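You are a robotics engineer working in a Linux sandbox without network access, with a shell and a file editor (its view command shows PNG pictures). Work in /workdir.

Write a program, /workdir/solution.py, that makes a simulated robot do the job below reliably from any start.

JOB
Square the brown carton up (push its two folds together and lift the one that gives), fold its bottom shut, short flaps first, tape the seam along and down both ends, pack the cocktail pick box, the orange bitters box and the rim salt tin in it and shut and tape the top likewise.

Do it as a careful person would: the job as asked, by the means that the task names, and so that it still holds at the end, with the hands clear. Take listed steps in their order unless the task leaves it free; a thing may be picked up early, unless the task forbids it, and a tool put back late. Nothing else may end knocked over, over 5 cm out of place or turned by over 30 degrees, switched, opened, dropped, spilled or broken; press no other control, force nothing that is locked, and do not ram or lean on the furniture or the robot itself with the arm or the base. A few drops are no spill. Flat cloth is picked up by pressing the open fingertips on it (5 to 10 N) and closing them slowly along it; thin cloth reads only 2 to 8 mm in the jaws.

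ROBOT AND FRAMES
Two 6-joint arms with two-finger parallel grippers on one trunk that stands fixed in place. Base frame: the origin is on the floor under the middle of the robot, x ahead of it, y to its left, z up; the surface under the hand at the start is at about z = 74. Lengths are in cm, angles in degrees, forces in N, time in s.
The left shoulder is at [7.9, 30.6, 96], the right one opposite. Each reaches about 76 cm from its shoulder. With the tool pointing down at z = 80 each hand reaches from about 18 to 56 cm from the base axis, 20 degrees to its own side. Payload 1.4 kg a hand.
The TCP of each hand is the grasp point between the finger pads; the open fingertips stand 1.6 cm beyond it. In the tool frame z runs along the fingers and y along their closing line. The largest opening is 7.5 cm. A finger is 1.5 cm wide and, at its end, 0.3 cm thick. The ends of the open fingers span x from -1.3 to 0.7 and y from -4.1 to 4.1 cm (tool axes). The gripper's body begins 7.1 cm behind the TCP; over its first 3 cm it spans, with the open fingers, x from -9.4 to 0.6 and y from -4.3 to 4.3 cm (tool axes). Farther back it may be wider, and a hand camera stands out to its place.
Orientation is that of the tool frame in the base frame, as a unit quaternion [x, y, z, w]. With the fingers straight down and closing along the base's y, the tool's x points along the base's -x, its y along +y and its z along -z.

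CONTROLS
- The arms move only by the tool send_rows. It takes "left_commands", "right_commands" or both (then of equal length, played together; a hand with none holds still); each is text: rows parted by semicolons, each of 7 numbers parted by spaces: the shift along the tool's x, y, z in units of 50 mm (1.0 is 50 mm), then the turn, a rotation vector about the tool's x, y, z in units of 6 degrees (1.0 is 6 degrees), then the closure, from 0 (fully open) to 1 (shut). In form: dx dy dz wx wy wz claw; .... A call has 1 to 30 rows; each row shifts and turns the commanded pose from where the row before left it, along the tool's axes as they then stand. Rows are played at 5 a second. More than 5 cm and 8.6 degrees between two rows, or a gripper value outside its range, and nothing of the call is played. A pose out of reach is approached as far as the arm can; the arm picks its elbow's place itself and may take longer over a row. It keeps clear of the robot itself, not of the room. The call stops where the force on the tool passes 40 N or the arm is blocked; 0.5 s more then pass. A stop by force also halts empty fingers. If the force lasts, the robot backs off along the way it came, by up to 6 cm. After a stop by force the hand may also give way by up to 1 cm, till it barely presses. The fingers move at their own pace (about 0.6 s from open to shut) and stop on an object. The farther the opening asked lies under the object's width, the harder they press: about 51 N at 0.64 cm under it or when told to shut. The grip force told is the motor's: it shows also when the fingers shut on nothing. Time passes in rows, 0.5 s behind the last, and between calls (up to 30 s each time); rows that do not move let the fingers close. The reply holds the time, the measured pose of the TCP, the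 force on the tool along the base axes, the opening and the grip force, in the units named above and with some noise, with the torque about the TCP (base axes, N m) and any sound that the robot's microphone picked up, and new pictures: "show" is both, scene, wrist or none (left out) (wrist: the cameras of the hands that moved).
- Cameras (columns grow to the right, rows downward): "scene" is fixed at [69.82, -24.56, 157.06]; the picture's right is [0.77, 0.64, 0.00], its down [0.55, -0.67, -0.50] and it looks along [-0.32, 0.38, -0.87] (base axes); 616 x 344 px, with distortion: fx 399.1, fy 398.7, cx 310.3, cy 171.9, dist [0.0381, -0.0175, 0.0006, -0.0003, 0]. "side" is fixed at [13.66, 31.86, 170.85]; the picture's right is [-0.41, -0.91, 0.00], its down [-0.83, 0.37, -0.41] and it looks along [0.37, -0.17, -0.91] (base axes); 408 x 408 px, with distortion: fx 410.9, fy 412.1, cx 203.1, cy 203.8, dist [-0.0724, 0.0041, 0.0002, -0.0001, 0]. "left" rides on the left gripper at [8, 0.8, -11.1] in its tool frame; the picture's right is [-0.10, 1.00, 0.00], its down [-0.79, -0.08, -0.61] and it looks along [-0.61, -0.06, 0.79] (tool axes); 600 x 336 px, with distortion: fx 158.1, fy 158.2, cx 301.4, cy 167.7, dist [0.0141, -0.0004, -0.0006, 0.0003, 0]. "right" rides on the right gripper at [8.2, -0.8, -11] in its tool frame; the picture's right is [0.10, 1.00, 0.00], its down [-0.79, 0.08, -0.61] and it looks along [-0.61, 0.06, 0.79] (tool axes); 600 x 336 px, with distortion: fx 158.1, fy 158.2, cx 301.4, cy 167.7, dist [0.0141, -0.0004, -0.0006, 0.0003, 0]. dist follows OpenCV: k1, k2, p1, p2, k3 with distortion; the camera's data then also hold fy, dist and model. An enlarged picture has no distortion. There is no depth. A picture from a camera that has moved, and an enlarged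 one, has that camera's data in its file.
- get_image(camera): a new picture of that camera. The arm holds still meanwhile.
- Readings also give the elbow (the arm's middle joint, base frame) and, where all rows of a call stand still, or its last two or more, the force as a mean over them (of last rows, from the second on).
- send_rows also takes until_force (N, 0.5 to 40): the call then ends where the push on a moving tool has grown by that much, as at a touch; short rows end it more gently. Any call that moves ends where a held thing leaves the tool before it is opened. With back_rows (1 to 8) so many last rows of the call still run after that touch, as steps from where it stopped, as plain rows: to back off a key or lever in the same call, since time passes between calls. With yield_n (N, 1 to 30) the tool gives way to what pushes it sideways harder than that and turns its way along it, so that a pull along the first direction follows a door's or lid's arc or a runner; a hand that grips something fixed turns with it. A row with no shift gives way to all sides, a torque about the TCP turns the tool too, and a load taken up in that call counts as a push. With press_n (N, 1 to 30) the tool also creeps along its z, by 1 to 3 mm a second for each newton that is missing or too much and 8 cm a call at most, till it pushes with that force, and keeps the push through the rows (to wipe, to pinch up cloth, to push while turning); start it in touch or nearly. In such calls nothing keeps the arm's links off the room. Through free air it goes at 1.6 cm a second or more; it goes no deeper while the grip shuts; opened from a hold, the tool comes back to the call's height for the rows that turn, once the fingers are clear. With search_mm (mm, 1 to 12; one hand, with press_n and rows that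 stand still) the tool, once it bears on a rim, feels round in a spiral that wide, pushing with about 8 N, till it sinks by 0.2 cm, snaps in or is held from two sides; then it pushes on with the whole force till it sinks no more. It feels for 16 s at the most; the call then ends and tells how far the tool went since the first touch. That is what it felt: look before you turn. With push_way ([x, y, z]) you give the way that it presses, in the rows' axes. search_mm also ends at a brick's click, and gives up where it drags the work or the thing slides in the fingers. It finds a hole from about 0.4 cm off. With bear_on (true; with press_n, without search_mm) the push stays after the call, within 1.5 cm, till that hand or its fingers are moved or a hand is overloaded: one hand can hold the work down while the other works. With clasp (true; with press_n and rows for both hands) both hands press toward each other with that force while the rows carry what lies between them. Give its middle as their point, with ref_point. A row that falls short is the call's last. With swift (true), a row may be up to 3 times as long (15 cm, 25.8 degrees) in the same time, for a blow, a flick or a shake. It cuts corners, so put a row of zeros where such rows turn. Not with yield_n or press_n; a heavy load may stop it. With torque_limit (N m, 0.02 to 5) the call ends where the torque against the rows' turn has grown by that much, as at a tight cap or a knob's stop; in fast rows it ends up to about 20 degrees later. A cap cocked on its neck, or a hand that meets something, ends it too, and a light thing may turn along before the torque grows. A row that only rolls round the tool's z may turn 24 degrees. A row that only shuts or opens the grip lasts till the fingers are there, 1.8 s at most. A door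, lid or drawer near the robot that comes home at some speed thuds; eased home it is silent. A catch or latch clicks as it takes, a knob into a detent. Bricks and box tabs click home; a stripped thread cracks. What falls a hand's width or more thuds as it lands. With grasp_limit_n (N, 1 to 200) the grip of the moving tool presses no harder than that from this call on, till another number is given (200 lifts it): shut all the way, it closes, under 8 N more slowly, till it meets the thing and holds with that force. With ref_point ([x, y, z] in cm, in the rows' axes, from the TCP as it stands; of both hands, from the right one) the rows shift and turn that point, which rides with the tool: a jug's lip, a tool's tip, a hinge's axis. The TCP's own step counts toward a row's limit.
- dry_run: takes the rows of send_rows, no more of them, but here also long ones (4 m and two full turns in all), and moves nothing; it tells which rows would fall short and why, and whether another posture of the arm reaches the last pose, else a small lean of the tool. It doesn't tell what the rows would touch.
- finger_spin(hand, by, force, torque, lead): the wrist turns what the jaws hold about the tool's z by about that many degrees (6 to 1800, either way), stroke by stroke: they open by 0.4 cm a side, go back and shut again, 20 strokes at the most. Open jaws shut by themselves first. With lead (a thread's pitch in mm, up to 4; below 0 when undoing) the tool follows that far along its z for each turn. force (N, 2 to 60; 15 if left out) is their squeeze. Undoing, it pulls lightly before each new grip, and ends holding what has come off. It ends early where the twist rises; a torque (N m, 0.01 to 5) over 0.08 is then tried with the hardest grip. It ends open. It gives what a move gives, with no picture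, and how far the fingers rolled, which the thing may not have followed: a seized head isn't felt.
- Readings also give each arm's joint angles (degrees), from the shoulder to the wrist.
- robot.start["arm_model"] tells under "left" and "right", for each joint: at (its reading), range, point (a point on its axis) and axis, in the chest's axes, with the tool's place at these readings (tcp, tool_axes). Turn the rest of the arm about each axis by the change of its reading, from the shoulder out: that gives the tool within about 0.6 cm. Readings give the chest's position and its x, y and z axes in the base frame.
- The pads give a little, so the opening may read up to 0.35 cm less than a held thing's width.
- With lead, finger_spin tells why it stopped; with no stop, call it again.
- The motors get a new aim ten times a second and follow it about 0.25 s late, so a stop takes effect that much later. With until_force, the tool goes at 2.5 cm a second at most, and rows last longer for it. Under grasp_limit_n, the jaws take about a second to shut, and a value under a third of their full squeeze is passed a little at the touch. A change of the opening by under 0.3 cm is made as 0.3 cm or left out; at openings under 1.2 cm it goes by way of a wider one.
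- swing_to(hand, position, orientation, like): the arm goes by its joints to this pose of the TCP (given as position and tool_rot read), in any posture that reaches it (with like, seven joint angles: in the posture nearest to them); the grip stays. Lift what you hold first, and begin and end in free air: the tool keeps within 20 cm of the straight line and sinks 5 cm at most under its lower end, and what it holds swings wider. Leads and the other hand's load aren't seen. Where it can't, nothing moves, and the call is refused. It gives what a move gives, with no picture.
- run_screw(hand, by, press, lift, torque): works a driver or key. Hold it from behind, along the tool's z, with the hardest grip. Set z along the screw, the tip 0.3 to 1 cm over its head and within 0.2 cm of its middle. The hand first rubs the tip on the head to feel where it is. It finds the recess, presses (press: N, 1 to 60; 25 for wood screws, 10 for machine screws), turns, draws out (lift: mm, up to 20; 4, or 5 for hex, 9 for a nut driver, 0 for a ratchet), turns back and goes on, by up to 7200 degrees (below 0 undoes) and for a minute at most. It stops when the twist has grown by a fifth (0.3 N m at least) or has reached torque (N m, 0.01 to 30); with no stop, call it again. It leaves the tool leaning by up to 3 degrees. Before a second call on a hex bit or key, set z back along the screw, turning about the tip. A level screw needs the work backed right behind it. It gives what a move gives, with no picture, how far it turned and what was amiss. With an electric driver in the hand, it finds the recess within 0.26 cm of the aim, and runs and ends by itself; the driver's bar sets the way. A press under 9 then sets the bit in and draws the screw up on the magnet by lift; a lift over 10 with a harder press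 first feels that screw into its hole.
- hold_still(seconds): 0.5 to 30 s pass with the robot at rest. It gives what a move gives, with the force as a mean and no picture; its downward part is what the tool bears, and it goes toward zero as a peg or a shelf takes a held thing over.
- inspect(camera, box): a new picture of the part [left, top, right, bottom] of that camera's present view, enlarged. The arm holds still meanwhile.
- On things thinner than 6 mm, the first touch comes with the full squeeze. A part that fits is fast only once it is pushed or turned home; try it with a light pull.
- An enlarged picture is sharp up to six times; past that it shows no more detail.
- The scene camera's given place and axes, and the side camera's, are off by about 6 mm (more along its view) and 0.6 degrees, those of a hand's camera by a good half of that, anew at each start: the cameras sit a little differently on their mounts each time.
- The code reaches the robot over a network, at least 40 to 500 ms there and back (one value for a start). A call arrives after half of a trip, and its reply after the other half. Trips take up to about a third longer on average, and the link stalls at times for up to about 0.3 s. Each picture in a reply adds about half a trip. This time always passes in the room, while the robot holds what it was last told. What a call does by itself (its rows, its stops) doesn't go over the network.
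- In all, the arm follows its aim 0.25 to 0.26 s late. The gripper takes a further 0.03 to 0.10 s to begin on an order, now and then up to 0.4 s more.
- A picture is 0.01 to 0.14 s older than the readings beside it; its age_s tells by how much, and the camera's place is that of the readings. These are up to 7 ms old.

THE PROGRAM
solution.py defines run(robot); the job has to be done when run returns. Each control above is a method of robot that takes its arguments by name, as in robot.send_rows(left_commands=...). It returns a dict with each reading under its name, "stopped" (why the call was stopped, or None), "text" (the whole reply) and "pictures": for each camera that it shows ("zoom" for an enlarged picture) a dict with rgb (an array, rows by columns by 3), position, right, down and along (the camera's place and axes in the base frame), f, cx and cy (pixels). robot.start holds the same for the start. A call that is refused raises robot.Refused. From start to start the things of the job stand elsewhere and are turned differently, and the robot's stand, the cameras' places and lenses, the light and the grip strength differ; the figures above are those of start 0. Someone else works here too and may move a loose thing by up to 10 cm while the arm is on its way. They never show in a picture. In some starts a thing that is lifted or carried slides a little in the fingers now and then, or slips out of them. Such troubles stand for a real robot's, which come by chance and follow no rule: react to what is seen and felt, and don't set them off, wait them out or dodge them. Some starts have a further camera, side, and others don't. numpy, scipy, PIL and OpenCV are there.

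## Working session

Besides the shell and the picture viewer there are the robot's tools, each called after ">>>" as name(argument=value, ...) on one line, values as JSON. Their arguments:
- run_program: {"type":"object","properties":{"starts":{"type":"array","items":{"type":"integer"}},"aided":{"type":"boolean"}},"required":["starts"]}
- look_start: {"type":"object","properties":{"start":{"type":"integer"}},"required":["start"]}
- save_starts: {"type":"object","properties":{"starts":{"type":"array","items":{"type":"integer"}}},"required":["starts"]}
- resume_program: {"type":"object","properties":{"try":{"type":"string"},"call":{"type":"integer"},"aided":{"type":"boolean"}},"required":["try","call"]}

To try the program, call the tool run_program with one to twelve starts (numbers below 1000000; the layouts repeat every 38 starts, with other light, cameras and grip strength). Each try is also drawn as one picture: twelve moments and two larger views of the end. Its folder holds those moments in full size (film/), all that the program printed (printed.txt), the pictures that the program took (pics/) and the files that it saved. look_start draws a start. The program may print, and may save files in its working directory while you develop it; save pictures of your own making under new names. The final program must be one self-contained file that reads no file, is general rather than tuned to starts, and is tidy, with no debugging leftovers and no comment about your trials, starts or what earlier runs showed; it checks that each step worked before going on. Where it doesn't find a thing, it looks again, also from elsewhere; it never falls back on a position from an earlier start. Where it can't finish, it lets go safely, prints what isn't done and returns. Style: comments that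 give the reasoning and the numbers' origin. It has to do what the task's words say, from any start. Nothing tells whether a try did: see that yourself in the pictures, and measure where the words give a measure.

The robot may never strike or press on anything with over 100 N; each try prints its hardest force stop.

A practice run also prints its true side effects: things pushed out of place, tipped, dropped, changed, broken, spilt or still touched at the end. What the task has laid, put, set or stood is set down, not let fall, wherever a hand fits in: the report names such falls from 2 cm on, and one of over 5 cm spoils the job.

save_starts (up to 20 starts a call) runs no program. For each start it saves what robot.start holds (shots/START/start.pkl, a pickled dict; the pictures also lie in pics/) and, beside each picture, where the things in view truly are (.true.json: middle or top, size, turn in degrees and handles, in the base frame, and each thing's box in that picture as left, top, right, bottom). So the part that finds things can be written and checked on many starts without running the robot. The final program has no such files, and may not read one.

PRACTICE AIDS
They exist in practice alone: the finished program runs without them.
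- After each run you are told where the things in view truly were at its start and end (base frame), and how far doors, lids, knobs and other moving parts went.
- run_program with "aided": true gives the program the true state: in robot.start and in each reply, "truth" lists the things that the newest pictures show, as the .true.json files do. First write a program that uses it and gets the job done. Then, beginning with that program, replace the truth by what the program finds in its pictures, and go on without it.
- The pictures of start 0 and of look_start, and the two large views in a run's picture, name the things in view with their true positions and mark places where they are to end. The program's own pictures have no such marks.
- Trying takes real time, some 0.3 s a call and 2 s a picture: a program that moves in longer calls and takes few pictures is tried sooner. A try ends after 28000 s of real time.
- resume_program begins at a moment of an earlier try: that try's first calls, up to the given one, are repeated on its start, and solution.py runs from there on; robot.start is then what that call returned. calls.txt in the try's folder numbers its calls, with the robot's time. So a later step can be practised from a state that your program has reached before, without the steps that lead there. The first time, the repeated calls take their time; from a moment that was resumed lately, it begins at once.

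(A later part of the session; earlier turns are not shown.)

```bash
cd /workdir; wc -l src/*.py
```

```text
   126 src/a_geometry.py
   124 src/b_arms.py
   158 src/c_things.py
   224 src/d_seeing.py
    76 src/e_paths.py
   101 src/f_rig.py
   217 src/g_bench.py
   226 src/h_survey.py
   245 src/i_carton.py
   199 src/j_square.py
   158 src/k_fold.py
   174 src/l_handle.py
   142 src/m_tape.py
    86 src/n_pack.py
    43 src/z_job.py
  2299 total
```

```bash
cd /workdir; cat src/j_square.py
```

```text
# ---------------------------------------------------------------- squaring up
# These strokes are laid out on the table under the carton's lower long wall, with y along the
# flat carton. Its left fold lies on the table; the right one stands 0.6 cm off it, and gives.

RIGHT_CREASE = vec(0, -10.5, THICK)
STOP = 135  # the carton opens no farther
FEELING, GIVING, RELEASE = 2, 10, 5  # the number of steps until the table is felt, until the flat has given, and of letting go
TIP_CORNERS = np.array([(x, y, 0) for x in (-.6, .6) for y in (-.3, .3)])
SIDE = {LEFT: 1, RIGHT: -1}
LEADING = {hand: TIP + (.6, -.3 * SIDE[hand], 0) for hand in HANDS}


def in_the_fold(hand, y, z, yaw, pitch, lean, roll=0):
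    """The tool with a corner of its tip in a fold; so near the carton's bottom that its top tends to hang down."""
    side = SIDE[hand]
    return shift(-2.5, y, z) @ ry(pitch) @ rz(side * yaw) @ rx(-side * lean) @ DOWN @ rz(-side * roll) @ pose(-LEADING[hand])


def folds_at(opening, clear=0):
    """Where the folds are, as (y, z). Past square, the carton rocks up on its right crease."""
    left = RIGHT_CREASE + at(rx(max(opening - 90, 0)), 21 * EY) + (0, clear, clear)
    right = RIGHT_CREASE + at(rx(-min(opening, 90)), -15 * EY) + (0, -clear, clear / 2)
    return left[1:], right[1:]


@functools.cache
def squeeze(hand, start, height):
    """Push on the folds, lift the right one, and follow the folds as they near each other.

    The flat walls are only 0.3 cm out of line, so it gives only to a hard push just between its two
    layers, the right tip at that height. Heights up to 0 count from touching the table.
    The creases spring back by a third, so it is pressed to its stop.
    """
    if start < 8:
        steps = [(2, 0, (11.7, z), (-26.7, z)) for z in (3, -.65, height)] + [(2, 0, (11.1, .9), (-26.3, height))]
        steps += [(2, force, (11, 0), (y, height)) for force, y in ((0, -26), (1, -24.5), (24, -25))]
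    else:
        steps = FEELING * [(start, 0, *folds_at(start, 2.5))] + [(start, 0, *folds_at(start))]
    steps += [(opening, np.interp(opening, (10, 20, 35, 120, STOP), (24, 12, 6, 5, 10)), *folds_at(opening))
              for opening in (10, 20, 35, 50, 70, 90, 105, 120, STOP) if opening > start]
    turns = np.array(choices((-15, 10, 30, 50), range(-60, 16, 15), (28, 36, 45, 55), (0, 25, 50)))
    others = at(in_the_fold(hand, 0, 0, *turns), TIP + TIP_CORNERS)
    leads = (np.sort(SIDE[hand] * others[..., 1])[:, 1] > .15) & (others[..., 2].min(1) > {LEFT: -.45, RIGHT: -.75}[hand])
    (yaw, pitch, lean, roll), floor = turns[:, leads], -others[leads, :, 2].min(1)
    table, tools, scenes, forces = pose(ahead_of_middle(start)) @ inv(LYING), [], [], []
    for opening, force, *tips in steps:
        mine, other = np.array(tips)[::SIDE[hand]]
        tools.append(table @ in_the_fold(hand, mine[0], mine[1] + floor * (mine[1] <= 0), yaw, pitch, lean, roll))
        rocked = pose(RIGHT_CREASE) @ rx(max(opening - 90, 0)) @ pose(-RIGHT_CREASE)
        scenes.append(moved(table @ rocked @ LYING @ pose(-ahead_of_middle(opening)), carton_model(opening)))
        bearing = .2 * (mine[1] < .4) * EZ  # on the table, lest the tip ride up
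        forces.append(force * (vec(0, *unit(other - mine)) - bearing) @ LYING[:3, :3])
    return Stroke(table_of(tools), scenes, 0., forces, LEADING[hand], 4, pitch / 300 - roll / 300 - np.abs(lean - 45) / 100)


@functools.cache
def raising(hand, lying=True):
    """Tip the carton up between its folds, stand it on the table and let it spring square.

    This is laid out in the frame in which it ends. As it springs, it is turned some way toward the robot.
    """
    yaw, pitch, lean = choices((20, 35), (-75, -60, -45, -30, -15), (38, 50, 62))
    tipped = [(tilt, STOP, 10, .5 * (tilt > 0), 0) for tilt in range(0, 91, 15)] + [(90, STOP, 6, -1.5, 0)]
    freed = [(90, opening, 0, -1.5, clear) for opening, clear in ((STOP, 0), (120, 0), (105, 0), (90, 0), (90, 3))]
    steps = (tipped if lying else freed[::-1] + tipped[-1:]) + freed
    tools, scenes, forces = [], [], []
    for tilt, opening, force, lift, clear in steps:
        left, _, right, _ = corners(opening)
        model = moved(rz(-angle(right[0] - left[0], left[1] - right[1])) @ pose(-(left + right) / 2), carton_model(opening))
        height = lift - lowest(ry(tilt - 90), edge_points(model)) - HINGE[0] - FLAP
        frame = rz(angle(15, 21) - .45 * (opening - 90)) @ shift(0, 0, height) @ ry(tilt)
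        tools.append(frame @ in_the_fold(hand, SIDE[hand] * (norm(left - right) / 2 + clear), 0, yaw, pitch - (STOP - opening) / 2, lean))
        scenes.append(moved(frame @ ry(-90), model))
        forces.append(-SIDE[hand] * force * frame[:3, 1])
    return Stroke(table_of(tools), scenes, 0., forces, LEADING[hand], 4, pitch / 400 + yaw / 200)


def feel_table(bench, plan):
    """Correct a plan by the height at which its fingertips, which touch the table, seem to be."""
    error = lowest(bench.rig.tool(plan.hand), TIP + TIP_CORNERS) + .07 - TABLE  # so much the links give
    note('felt', plan.hand, error, bench.rig.reply[plan.hand + '_ft_force'])
    plan.frames = shift(0, 0, error) @ plan.frames


@functools.cache
def drag():
    """Both open fingertips press on the flat carton, and take it along. They cannot turn it."""
    x, y, yaw, pitch = choices((0, 4, 8), (-4.5, 0, 4.5, 9.5), range(0, 360, 20), (-15, 0, 20, 40))
    heights = np.array([3.5] + 8 * [1.1] + [3.5])
    return Stroke(table_of([inv(LYING) @ tips_at(x, y, z, rz(yaw) @ ry(-pitch) @ DOWN) for z in heights]),
                  len(heights) * [carton_model(2)], 7., np.outer(-12 * (heights < 2), LYING[2, :3]),
                  liking=-np.hypot(x, y) / 50 - np.abs(pitch) / 200)


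def opened(bench, frame, opening):
    """The carton's frame once it has opened that far, with its lower wall where it is."""
    return frame @ pose(ahead_of_middle(bench.folds["opening"]) - ahead_of_middle(opening))


def squeezing(bench, frame, height=.9):
    merit, plans = both_plans(bench, [squeeze(hand, round(bench.folds["opening"]), height) for hand in HANDS], frame)
    room = min(carton_room(bench, opened(bench, frame, opening), carton_model(opening)) for opening in (45, 90))
    return min(merit, room / 1.5), plans


def dragging(bench, start, goal):
    way = between(start, goal, 7)
    if carton_room(bench, way).min() < min(1, carton_room(bench, start) - .1):
        return -1, ()
    return best_plan(bench, drag(), np.concatenate([[start, start], way, [goal]]), most=40)


def slide_clear(bench):
    """Slide the flat carton to where both hands can get at its folds, if they cannot here."""
    for _ in range(4):
        frame = bench.poses[CARTON]
        if (merit := squeezing(bench, frame)[0]) > .3:
            return
        goal, better = best_of(spots(bench, frame, [0]), [lambda goal: squeezing(bench, goal)[0], lambda goal: dragging(bench, frame, goal)[0]])
        note('slide', merit, better, place(frame), goal is not None and place(goal))
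        if goal is None or better < merit + .15:
            return
        plans = begin(bench, lambda start: dragging(bench, start, goal), "slide it")
        with bench.attempt():
            bench.play(plans, STEPS[:2], speed=4)
            bench.play(plans, STEPS[2:])
        set_carton(bench, plans[0].frames[-1])
        look(bench, alternatives=[dict(frame=frame)])


def standing_plans(bench):
    """The plans for standing the carton up nearby, where its flaps can then be folded."""
    ahead = copy.copy(bench)
    ahead.folds, ahead.models = dict(bench.folds), dict(bench.models)
    set_carton(ahead, opening=90)
    strokes, folds = [raising(hand) for hand in HANDS], [fold_planner(ahead, flap, CREASED) for flap in (1, 3)]
    frame, merit = best_of(spots(ahead, resting(ahead, bench.poses[CARTON] @ ry(90) @ rz(-15)), range(-80, 81, 10)),
                           [lambda frame: both_plans(bench, strokes, frame)[0],
                            lambda frame: min(carton_room(bench, frame, scene) for scene in strokes[0].scenes) / 2,
                            lambda frame: max(min(fold(frame)[0] for fold in folds), 0) + .3])
    if frame is None:
        raise Trouble("there is no room to stand the carton up")
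    note('stand', merit, place(frame), heading(frame))
    return both_plans(bench, strokes, frame)[1]


def change_over(bench, plans, others):
    """Take the hands from where their plans end to where the others begin, without a break in their push."""
    paths, loads = {}, {}
    for plan, other in zip(plans, others):
        touch = pose(plan.stroke.touch)
        way = between(plan.frames[-1] @ plan.tools[-1] @ touch, other.frames[0] @ other.tools[0] @ touch, 8)
        paths[plan.hand] = bench.rig.arms[plan.hand].joints(way @ inv(touch))
        loads[plan.hand] = [(plan.stroke.touch, np.linspace(plan.forces()[-1], other.forces()[0], 8))]
    bench.rig.move(paths, 16, loads)


def open_out(bench, height):
    """Squeeze the lying carton and, if it gives, stand it bottom up."""
    if flat := bench.folds["opening"] < 8:
        slide_clear(bench)
    standing = standing_plans(bench)
    plans = begin(bench, lambda frame: squeezing(bench, frame, height), "square it up")
    outcomes = [dict(frame=opened(bench, bench.poses[CARTON], opening), opening=opening) for opening in (80, 20, 50)]
    with bench.attempt():
        bench.play(plans, STEPS[:FEELING], speed=3)
        for plan in plans if flat else ():
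            feel_table(bench, plan)
        bench.play(plans, STEPS[FEELING:GIVING if flat else -1], speed=4)
        note(ctruth())
        if norm(np.subtract(*[at(bench.rig.tool(hand), LEADING[hand]) for hand in HANDS])) > 35:
            bench.play(plans, [*range(GIVING - 1, FEELING, -1), 0], speed=4)  # it has risen as one plate
        else:
            outcomes.insert(0, dict(frame=standing[0].frames[0], opening=90, doubt=0))
            bench.play(plans, STEPS[GIVING if flat else -1:])
            change_over(bench, plans, standing)
            note(ctruth())
            bench.play(standing, STEPS[:-RELEASE], speed=16)  # held much longer, it would stay past square
            note(ctruth())
            bench.play(standing, STEPS[-RELEASE:])
    look(bench, skew=10, alternatives=outcomes)


def square_up(bench):
    for height in (.9, 1.15, .75, 1, 1.3, .6):
        if bench.poses[CARTON][2, 2] < .5:
            open_out(bench, height)
    if bench.poses[CARTON][2, 2] < .5:
        raise Trouble("the carton does not open")
    for seconds in (15, 30):  # the creases set with time
        if bench.folds["opening"] < 83:
            plans = begin(bench, lambda frame: both_plans(bench, [raising(hand, False) for hand in HANDS], frame), "square it up")
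            with bench.attempt():
                bench.play(plans, STEPS[:-RELEASE])
                bench.rig.robot.hold_still(seconds=seconds)
                bench.play(plans, STEPS[-RELEASE:])
            look(bench, skew=10)
```

```bash
cd /workdir; cat src/f_rig.py src/g_bench.py
```

```text
# ---------------------------------------------------------------- the robot

class Blocked(Trouble):
    """A move was cut short."""


class Rig:
    """The robot, commanded by true postures and by the forces that its hands are to exert."""

    def __init__(self, robot):
        self.robot, self.reply, self.heard = robot, robot.start, ""
        self.arms = {hand: Arm(hand, FAULTS) for hand in HANDS}
        self.seats = {camera: np.zeros(6) for camera in ("scene", "side") if camera in robot.start["pictures"]}
        self.width = {hand: WIDE for hand in HANDS}
        self.command, self.aim, self.borne = {}, {}, {hand: [] for hand in HANDS}
        self.take_up()

    def read(self, hand):
        """The motors' angles."""
        turn = Rotation.from_quat(self.reply[hand + "_tool_rot"]).as_matrix()
        return Arm(hand).joints(pose(self.reply[hand + "_position"], turn))

    def posture(self, hand):
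        return self.read(hand) + self.arms[hand].misreading(self.read(hand))

    def tool(self, hand):
        return self.arms[hand].tool(self.posture(hand))

    def opening(self, hand):
        return self.reply[hand + "_width"]

    def take_up(self, hands=HANDS):
        """After a stop, the robot's commanded pose is where the hand is."""
        for hand in hands:
            self.command[hand], self.aim[hand] = self.read(hand), self.posture(hand)

    def recalibrate(self, faults, seats):
        self.arms, self.seats = {hand: Arm(hand, faults[hand]) for hand in HANDS}, seats
        self.aim = {hand: self.posture(hand) for hand in HANDS}

    def view(self, camera, reply=None):
        picture = (reply or self.robot.get_image(camera=camera))["pictures"][camera]
        stance = {hand: (self.read(hand), self.opening(hand)) for hand in HANDS}
        return View(camera, picture, stance).settle(self.arms, self.seats)

    def move(self, paths, speed=8., loads=None, widths=None, rest=1, **options):
        """Take the hands through their postures in step, at up to speed cm/s, then rest for some rows.

        loads gives a hand's (point on the tool, force) pairs, and widths its opening; forces and
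        openings may differ from posture to posture. The soft joints are led by what they will give.
        """
        commands, openings, effort = {}, {}, 0
        for hand, q in paths.items():
            arm, q = self.arms[hand], np.array(q)
            torques = arm.torques(q, [(6, *load) for load in (loads or {}).get(hand, []) + self.borne[hand]])
            motors = q - arm.misreading(q) + torques * (SOFTNESS + arm.flex)
            commands[hand] = np.vstack([self.command[hand], np.clip(motors, LOW + 1, HIGH - 1)])
            openings[hand] = np.append(self.width[hand], np.zeros(len(q)) + (widths or {}).get(hand, self.width[hand]))
            # A degree at the shoulder moves the hand by about 0.6 cm, one at the wrist by about 0.3 cm.
            swing = np.abs(np.diff(commands[hand], axis=0))
            travel = norm(np.diff(place(arm.tool(commands[hand])), axis=0))
            effort = np.maximum(effort, np.maximum(travel, norm(swing * (.6, .6, .45, .35, .35, .3))))
            self.aim[hand], self.width[hand] = q[-1], openings[hand][-1]
        counts = np.ceil(effort * 5 / speed + 1e-6).astype(int)
        times = np.concatenate([[0]] + [k + np.arange(1, n + 1) / n for k, n in enumerate(counts)] + [[len(counts)] * rest])
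        rows = {}
        for hand, motors in commands.items():
            table = np.column_stack([np.interp(times, np.arange(len(motors)), c) for c in (*motors.T, openings[hand])])
            tools = Arm(hand).tool(table[:, :6])
            steps = inv(tools[:-1]) @ tools[1:]
            rows[hand] = np.column_stack([place(steps) / 5, rotvec(steps) / 6, np.clip(1 - table[1:, 6] / WIDE, 0, 1)])
            self.command[hand] = motors[-1]
        self.play(rows, options)

    def play(self, rows, options):
        rows = halved(rows)
        for done in range(0, max(map(len, rows.values())), 30):
            text = {hand + "_commands": ";".join(" ".join(f"{v:.6f}" for v in row) for row in table[done:done + 30])
                    for hand, table in rows.items()}
            self.reply = self.robot.send_rows(**text, **options)
            self.heard += str(self.reply.get("heard", ""))
            reasons = [value for key, value in self.reply.items() if value and (key == "stopped" or "out of reach" in key)]
            if reasons:
                self.take_up(rows)
                raise Blocked(str(reasons[0]))


def halved(rows):
    """The rows, with each that is longer than the robot allows (5 cm, 8.6 degrees) cut in two."""
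    long = np.any([(norm(table[:, :3]) > .98) | (norm(table[:, 3:6]) > 1.4) for table in rows.values()], 0)
    if not long.any():
        return rows
    result = {}
    for hand, table in rows.items():
        table = np.repeat(np.where(long[:, None], table * ([.5] * 6 + [1]), table), 1 + long, 0)
        second = np.cumsum(1 + long)[long] - 1
        table[second, :3] = Rotation.from_rotvec(-6 * table[second, 3:6], degrees=True).apply(table[second, :3])
        result[hand] = table
    return halved(result)


# ---------------------------------------------------------------- the workbench

# Drawn back over their shoulders, the arms hide little of the table.
PARKED = vec(-8, -25, 112, 62, 0, 0)
# The room that a ball likes to have: little at a fingertip, whose place is known best.
ROOM = np.concatenate([np.full((PART_OF < 4).sum(), 2.), np.clip(.3 + .1 * norm(HAND[:, :3] - TIP), 0, 1.5)])
GUARDED = RADII + .7 * (PART_OF < 5)  # the robot stops its links well short of the other arm's
STEPS = np.s_
ENOUGH = .2  # the least share of the room and the leeway it likes with which a move is made
FAIR = .45  # with this share, no better place for the work is looked for


def aligned_to(x, z):
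    """The turn that takes a tool's x and z to these directions."""
    return pose(r=np.column_stack([x, np.cross(z, x), z]))


DOWN = aligned_to(-EX, -EZ)


def table_of(steps):
    """A list over steps of poses over options, as one table [option, step]."""
    return np.stack(np.broadcast_arrays(*steps), -3).reshape(-1, len(steps), 4, 4)


class Stroke:
    """The ways in which a hand might do its part of a step, in the frame of the thing it works on.

    tools[option, step] are the hand's poses, and for each step there is the thing's model, the
    jaws' opening and the force that the point touch exerts. So many balls of each finger as
    touching says may meet the thing and the table. liking ranks options that all have room.
    grasps numbers the options by how the hand holds the thing, and lines by the line in which it
    pushes, which two hands must share. With slack, the hand may come that much nearer.
    """

    def __init__(self, tools, scenes, widths=0., forces=(0, 0, 0), touch=TIP, touching=2, liking=0., cargo=NOTHING,
                 grasps=0, lines=0, slack=0.):
        options, steps = tools.shape[:2]
        self.widths, self.forces = np.zeros(steps) + widths, np.zeros((steps, 3)) + forces
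        self.scenes, self.touch, self.cargo, self.slack = scenes, touch, cargo, slack
        self.shy = np.ones(len(RADII) + len(cargo), bool)
        self.shy[len(RADII):] = False
        for finger in (6, 7):
            self.shy[np.flatnonzero(PART_OF == finger)[:touching]] = False
        mine = np.flatnonzero(PART_OF >= 4)
        merit = np.ones(options)
        for step in np.random.default_rng(0).permutation(steps):
            left = merit > ENOUGH
            room = gaps(at(tools[left, step], hand_balls(self.widths[step])), scenes[step]) - HAND[:, 3] + slack
            through = room.min(1) < -.8  # more than the balls stand out from the real finger
            merit[left] = np.minimum(merit[left], (room / ROOM[mine])[:, self.shy[mine]].min(1)) * ~through
        keep = merit > ENOUGH
        self.tools, self.merit, self.liking = tools[keep], merit[keep], (np.zeros(options) + liking)[keep]
        self.grasps, self.lines = (np.zeros(options, int) + grasps)[keep], (np.zeros(options) + lines)[keep]


class Plan:
    """One option of a stroke, for one arm, with the thing in the given frame (or frames, step by step)."""

    def __init__(self, hand, stroke, option, frames, merit, balls):
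        self.hand, self.stroke, self.tools, self.merit = hand, stroke, stroke.tools[option], merit
        self.frames, self.grasp, self.line = np.broadcast_to(frames, self.tools.shape), stroke.grasps[option], stroke.lines[option]
        self.liking, self.balls, self.radii = stroke.liking[option], balls, np.append(GUARDED, stroke.cargo[:, 3])

    def forces(self):
        return (self.frames[:, :3, :3] @ self.stroke.forces[..., None])[..., 0]


def liked(result):
    merit, plans = result
    return merit + sum(plan.liking for plan in plans)


def best_pair(plans, others):
    """The best two plans, for different hands, that can be played together, and their merit."""
    if len(plans) > len(others):
        merit, pair = best_pair(others, plans)
        return merit, pair[::-1]
    best = -1, -1, ()
    if plans:
        balls = np.array([other.balls for other in others], np.float32)
        merits, likings, lines = np.array([(other.merit, other.liking, other.line) for other in others]).T
        for plan in plans:
            hopeful = np.flatnonzero((np.minimum(plan.merit, merits) + plan.liking + likings > best[0] + .02) & (lines == plan.line))
            if len(hopeful):
                apart = gap_between(plan.balls, plan.radii, balls[hopeful], others[0].radii).min(1)
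                merit = np.minimum(np.minimum(plan.merit, merits[hopeful]), (apart - 1) / 2.5)
                score = np.where(merit > ENOUGH, merit + plan.liking + likings[hopeful], -1)
                if score.max() > best[0]:
                    best = score.max(), merit[score.argmax()], (plan, others[hopeful[score.argmax()]])
    return best[1:]


class Bench:
    """What stands where, and how the hands move among it."""

    def __init__(self, rig):
        self.rig, self.random = rig, np.random.default_rng(0)
        self.poses, self.models, self.walls, self.off_table = {}, dict(MODELS), [], []
        self.cargo, self.held, self.packed = {hand: NOTHING for hand in HANDS}, {}, {}
        self.folds, self.side, self.homes = dict(opening=2, upper=OPEN, lower=OPEN), 1, {}

    def solids(self, *left_out):
        return [part for name, t in self.poses.items() if name not in left_out for part in moved(t, self.models[name])]

    def body(self, hand):
        return Body(self.rig.arms[hand], self.rig.opening(hand), self.cargo[hand])

    def plans(self, hand, stroke, frames, things=(CARTON,), most=120):
        """The stroke's options that the arm can follow, best first. The things are those it works with."""
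        arm = self.rig.arms[hand]
        frames = np.broadcast_to(frames, stroke.tools.shape[1:])
        some = np.unique(np.linspace(0, len(frames) - 1, 6).round().astype(int))
        options = np.arange(len(stroke.tools))
        for step in some[[0, -1]]:
            options = options[arm.leeway(arm.joints(frames[step] @ stroke.tools[options, step])) > 8 * ENOUGH]
        q = arm.joints(frames @ stroke.tools[options])
        merit = np.minimum(stroke.merit[options], arm.leeway(q).min(1) / 8)
        merit[(np.abs(np.diff(q, axis=1)) > 40).any((1, 2))] = 0
        picks = np.argsort(-merit - stroke.liking[options] - .3 * (options * .618 % 1))  # mixed, so as not to be all alike
        picks = picks[merit[picks] > ENOUGH][:most]
        if not len(picks):
            return []
        q, options = q[picks], options[picks]
        forces = (frames[:, :3, :3] @ stroke.forces[..., None])[..., 0]
        led = q + arm.torques(q, [(6, stroke.touch, forces)]) * (SOFTNESS + arm.flex)
        body = Body(arm, stroke.widths[some], stroke.cargo)
        balls = body.balls(q[:, some])
        room = gaps(balls, self.solids(*things) + self.walls + CEILING)
        room[..., stroke.shy] = np.minimum(room, balls[..., 2] - TABLE)[..., stroke.shy]
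        for i in {0, len(some) // 2, len(some) - 1}:
            thing, links = moved(frames[some[i]], stroke.scenes[some[i]]), body.part < 4
            slack = 3 * stroke.slack  # the links' balls are coarser than the hand's
            room[:, i, links] = np.minimum(room[:, i, links], gaps(balls[:, i, links], thing) + slack)
        room = (room - body.radii) / np.append(ROOM, np.ones(len(stroke.cargo)))
        merit = np.minimum.reduce([merit[picks], (arm.leeway(led).min(1) + 3) / 8, room[..., body.part > 0].min((1, 2)),
                                   own_gap(body, balls).min(1) / 2.5])
        return [Plan(hand, stroke, options[i], frames, merit[i], balls[i])
                for i in np.argsort(-merit - stroke.liking[options]) if merit[i] > ENOUGH]

    def room(self, hand):
        """The function that tells how much room the arm has in a posture."""
        body, other = self.body(hand), self.body(OTHER[hand])
        there, solids = other.balls(self.rig.aim[OTHER[hand]]), self.solids() + self.walls + TABLE_TOP + CEILING

        def room(q):
            balls = body.balls(q)
            return np.minimum.reduce([(gaps(balls, solids) - body.radii)[..., body.part > 0].min(-1), own_gap(body, balls) + 1,
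                                      gap_between(balls, body.radii, there, other.radii)])
        return room

    def go(self, hand, goal, speed=22., wanted=3.):
        if np.abs(goal - self.rig.aim[hand]).max() < .05:
            return
        path = route(self.rig.aim[hand], goal, self.room(hand), wanted, self.random)
        if path is None:
            raise Trouble(f"the {hand} arm finds no free way")
        self.rig.move({hand: np.repeat(path[1:], 2, 0)}, speed)  # a row's pause at each bend

    def grip(self, widths, **options):
        widths = {hand: width for hand, width in widths.items() if abs(width - self.rig.width[hand]) > .01}
        if widths:
            self.rig.move({hand: [self.rig.aim[hand]] for hand in widths}, widths=widths, rest=4, **options)

    def postures(self, plan):
        return self.rig.arms[plan.hand].joints(plan.frames @ plan.tools)

    def lag(self, plan):
        """How far the hand's working point is from where the plan ends."""
        touch = plan.stroke.touch
        return norm(at(self.rig.tool(plan.hand), touch) - at(plan.frames[-1] @ plan.tools[-1], touch))

    def stand_by(self, hand, plan=None):
        """Draw the arm back, out of the plan's way, with its camera toward the carton as far as may be."""
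        toward = angle(*(place(self.poses[CARTON]) - MOUNT[hand])[1::-1])
        lean, turn = choices((0, 25, 45), np.arange(0, 130, 10) * (1 if hand == LEFT else -1))
        q = PARKED + np.outer(toward - PARKED[0] + turn, (1, 0, 0, 0, 0, 0)) + np.outer(lean, (0, 1, -.5, 0, 0, 0))
        q = q[self.rig.arms[hand].leeway(q) > 5]
        body, room = self.body(hand), self.room(hand)(q)
        if plan:
            room = np.minimum(room, gap_between(body.balls(q)[:, None], body.radii, plan.balls, plan.radii).min(1) / 2)
        self.go(hand, q[np.minimum(room, 3.5).argmax()])

    def draw_back(self):
        for hand in 2 * HANDS:  # either may be in the other's way
            with contextlib.suppress(Trouble):
                self.stand_by(hand)

    @contextlib.contextmanager
    def attempt(self):
        """For moves whose outcome is looked at afterward: if one is cut short, the hands draw back."""
        try:
            yield
        except Blocked as reason:
            note('BLOCKED', reason, ctruth())
            self.draw_back()

    def clear_way(self, plan):
        other = self.body(OTHER[plan.hand])
        if gap_between(plan.balls, plan.radii, other.balls(self.rig.aim[other.arm.hand]), other.radii).min() < 5:
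            self.stand_by(other.arm.hand, plan)

    def ready(self, *plans):
        """Bring the hands to the beginnings of their plans, and an idle hand out of the way."""
        self.grip({plan.hand: plan.stroke.widths[0] for plan in plans if plan.stroke.widths[0] < self.rig.width[plan.hand]})
        self.clear_way(plans[0])
        for plan in plans:
            self.go(plan.hand, self.postures(plan)[0])
        self.grip({plan.hand: plan.stroke.widths[0] for plan in plans})

    def play(self, plans, part=STEPS[1:], speed=5., **options):
        """Play that part of the plans' steps."""
        self.rig.move({plan.hand: self.postures(plan)[part] for plan in plans}, speed,
                      {plan.hand: [(plan.stroke.touch, plan.forces()[part])] for plan in plans},
                      {plan.hand: plan.stroke.widths[part] for plan in plans}, **options)
```

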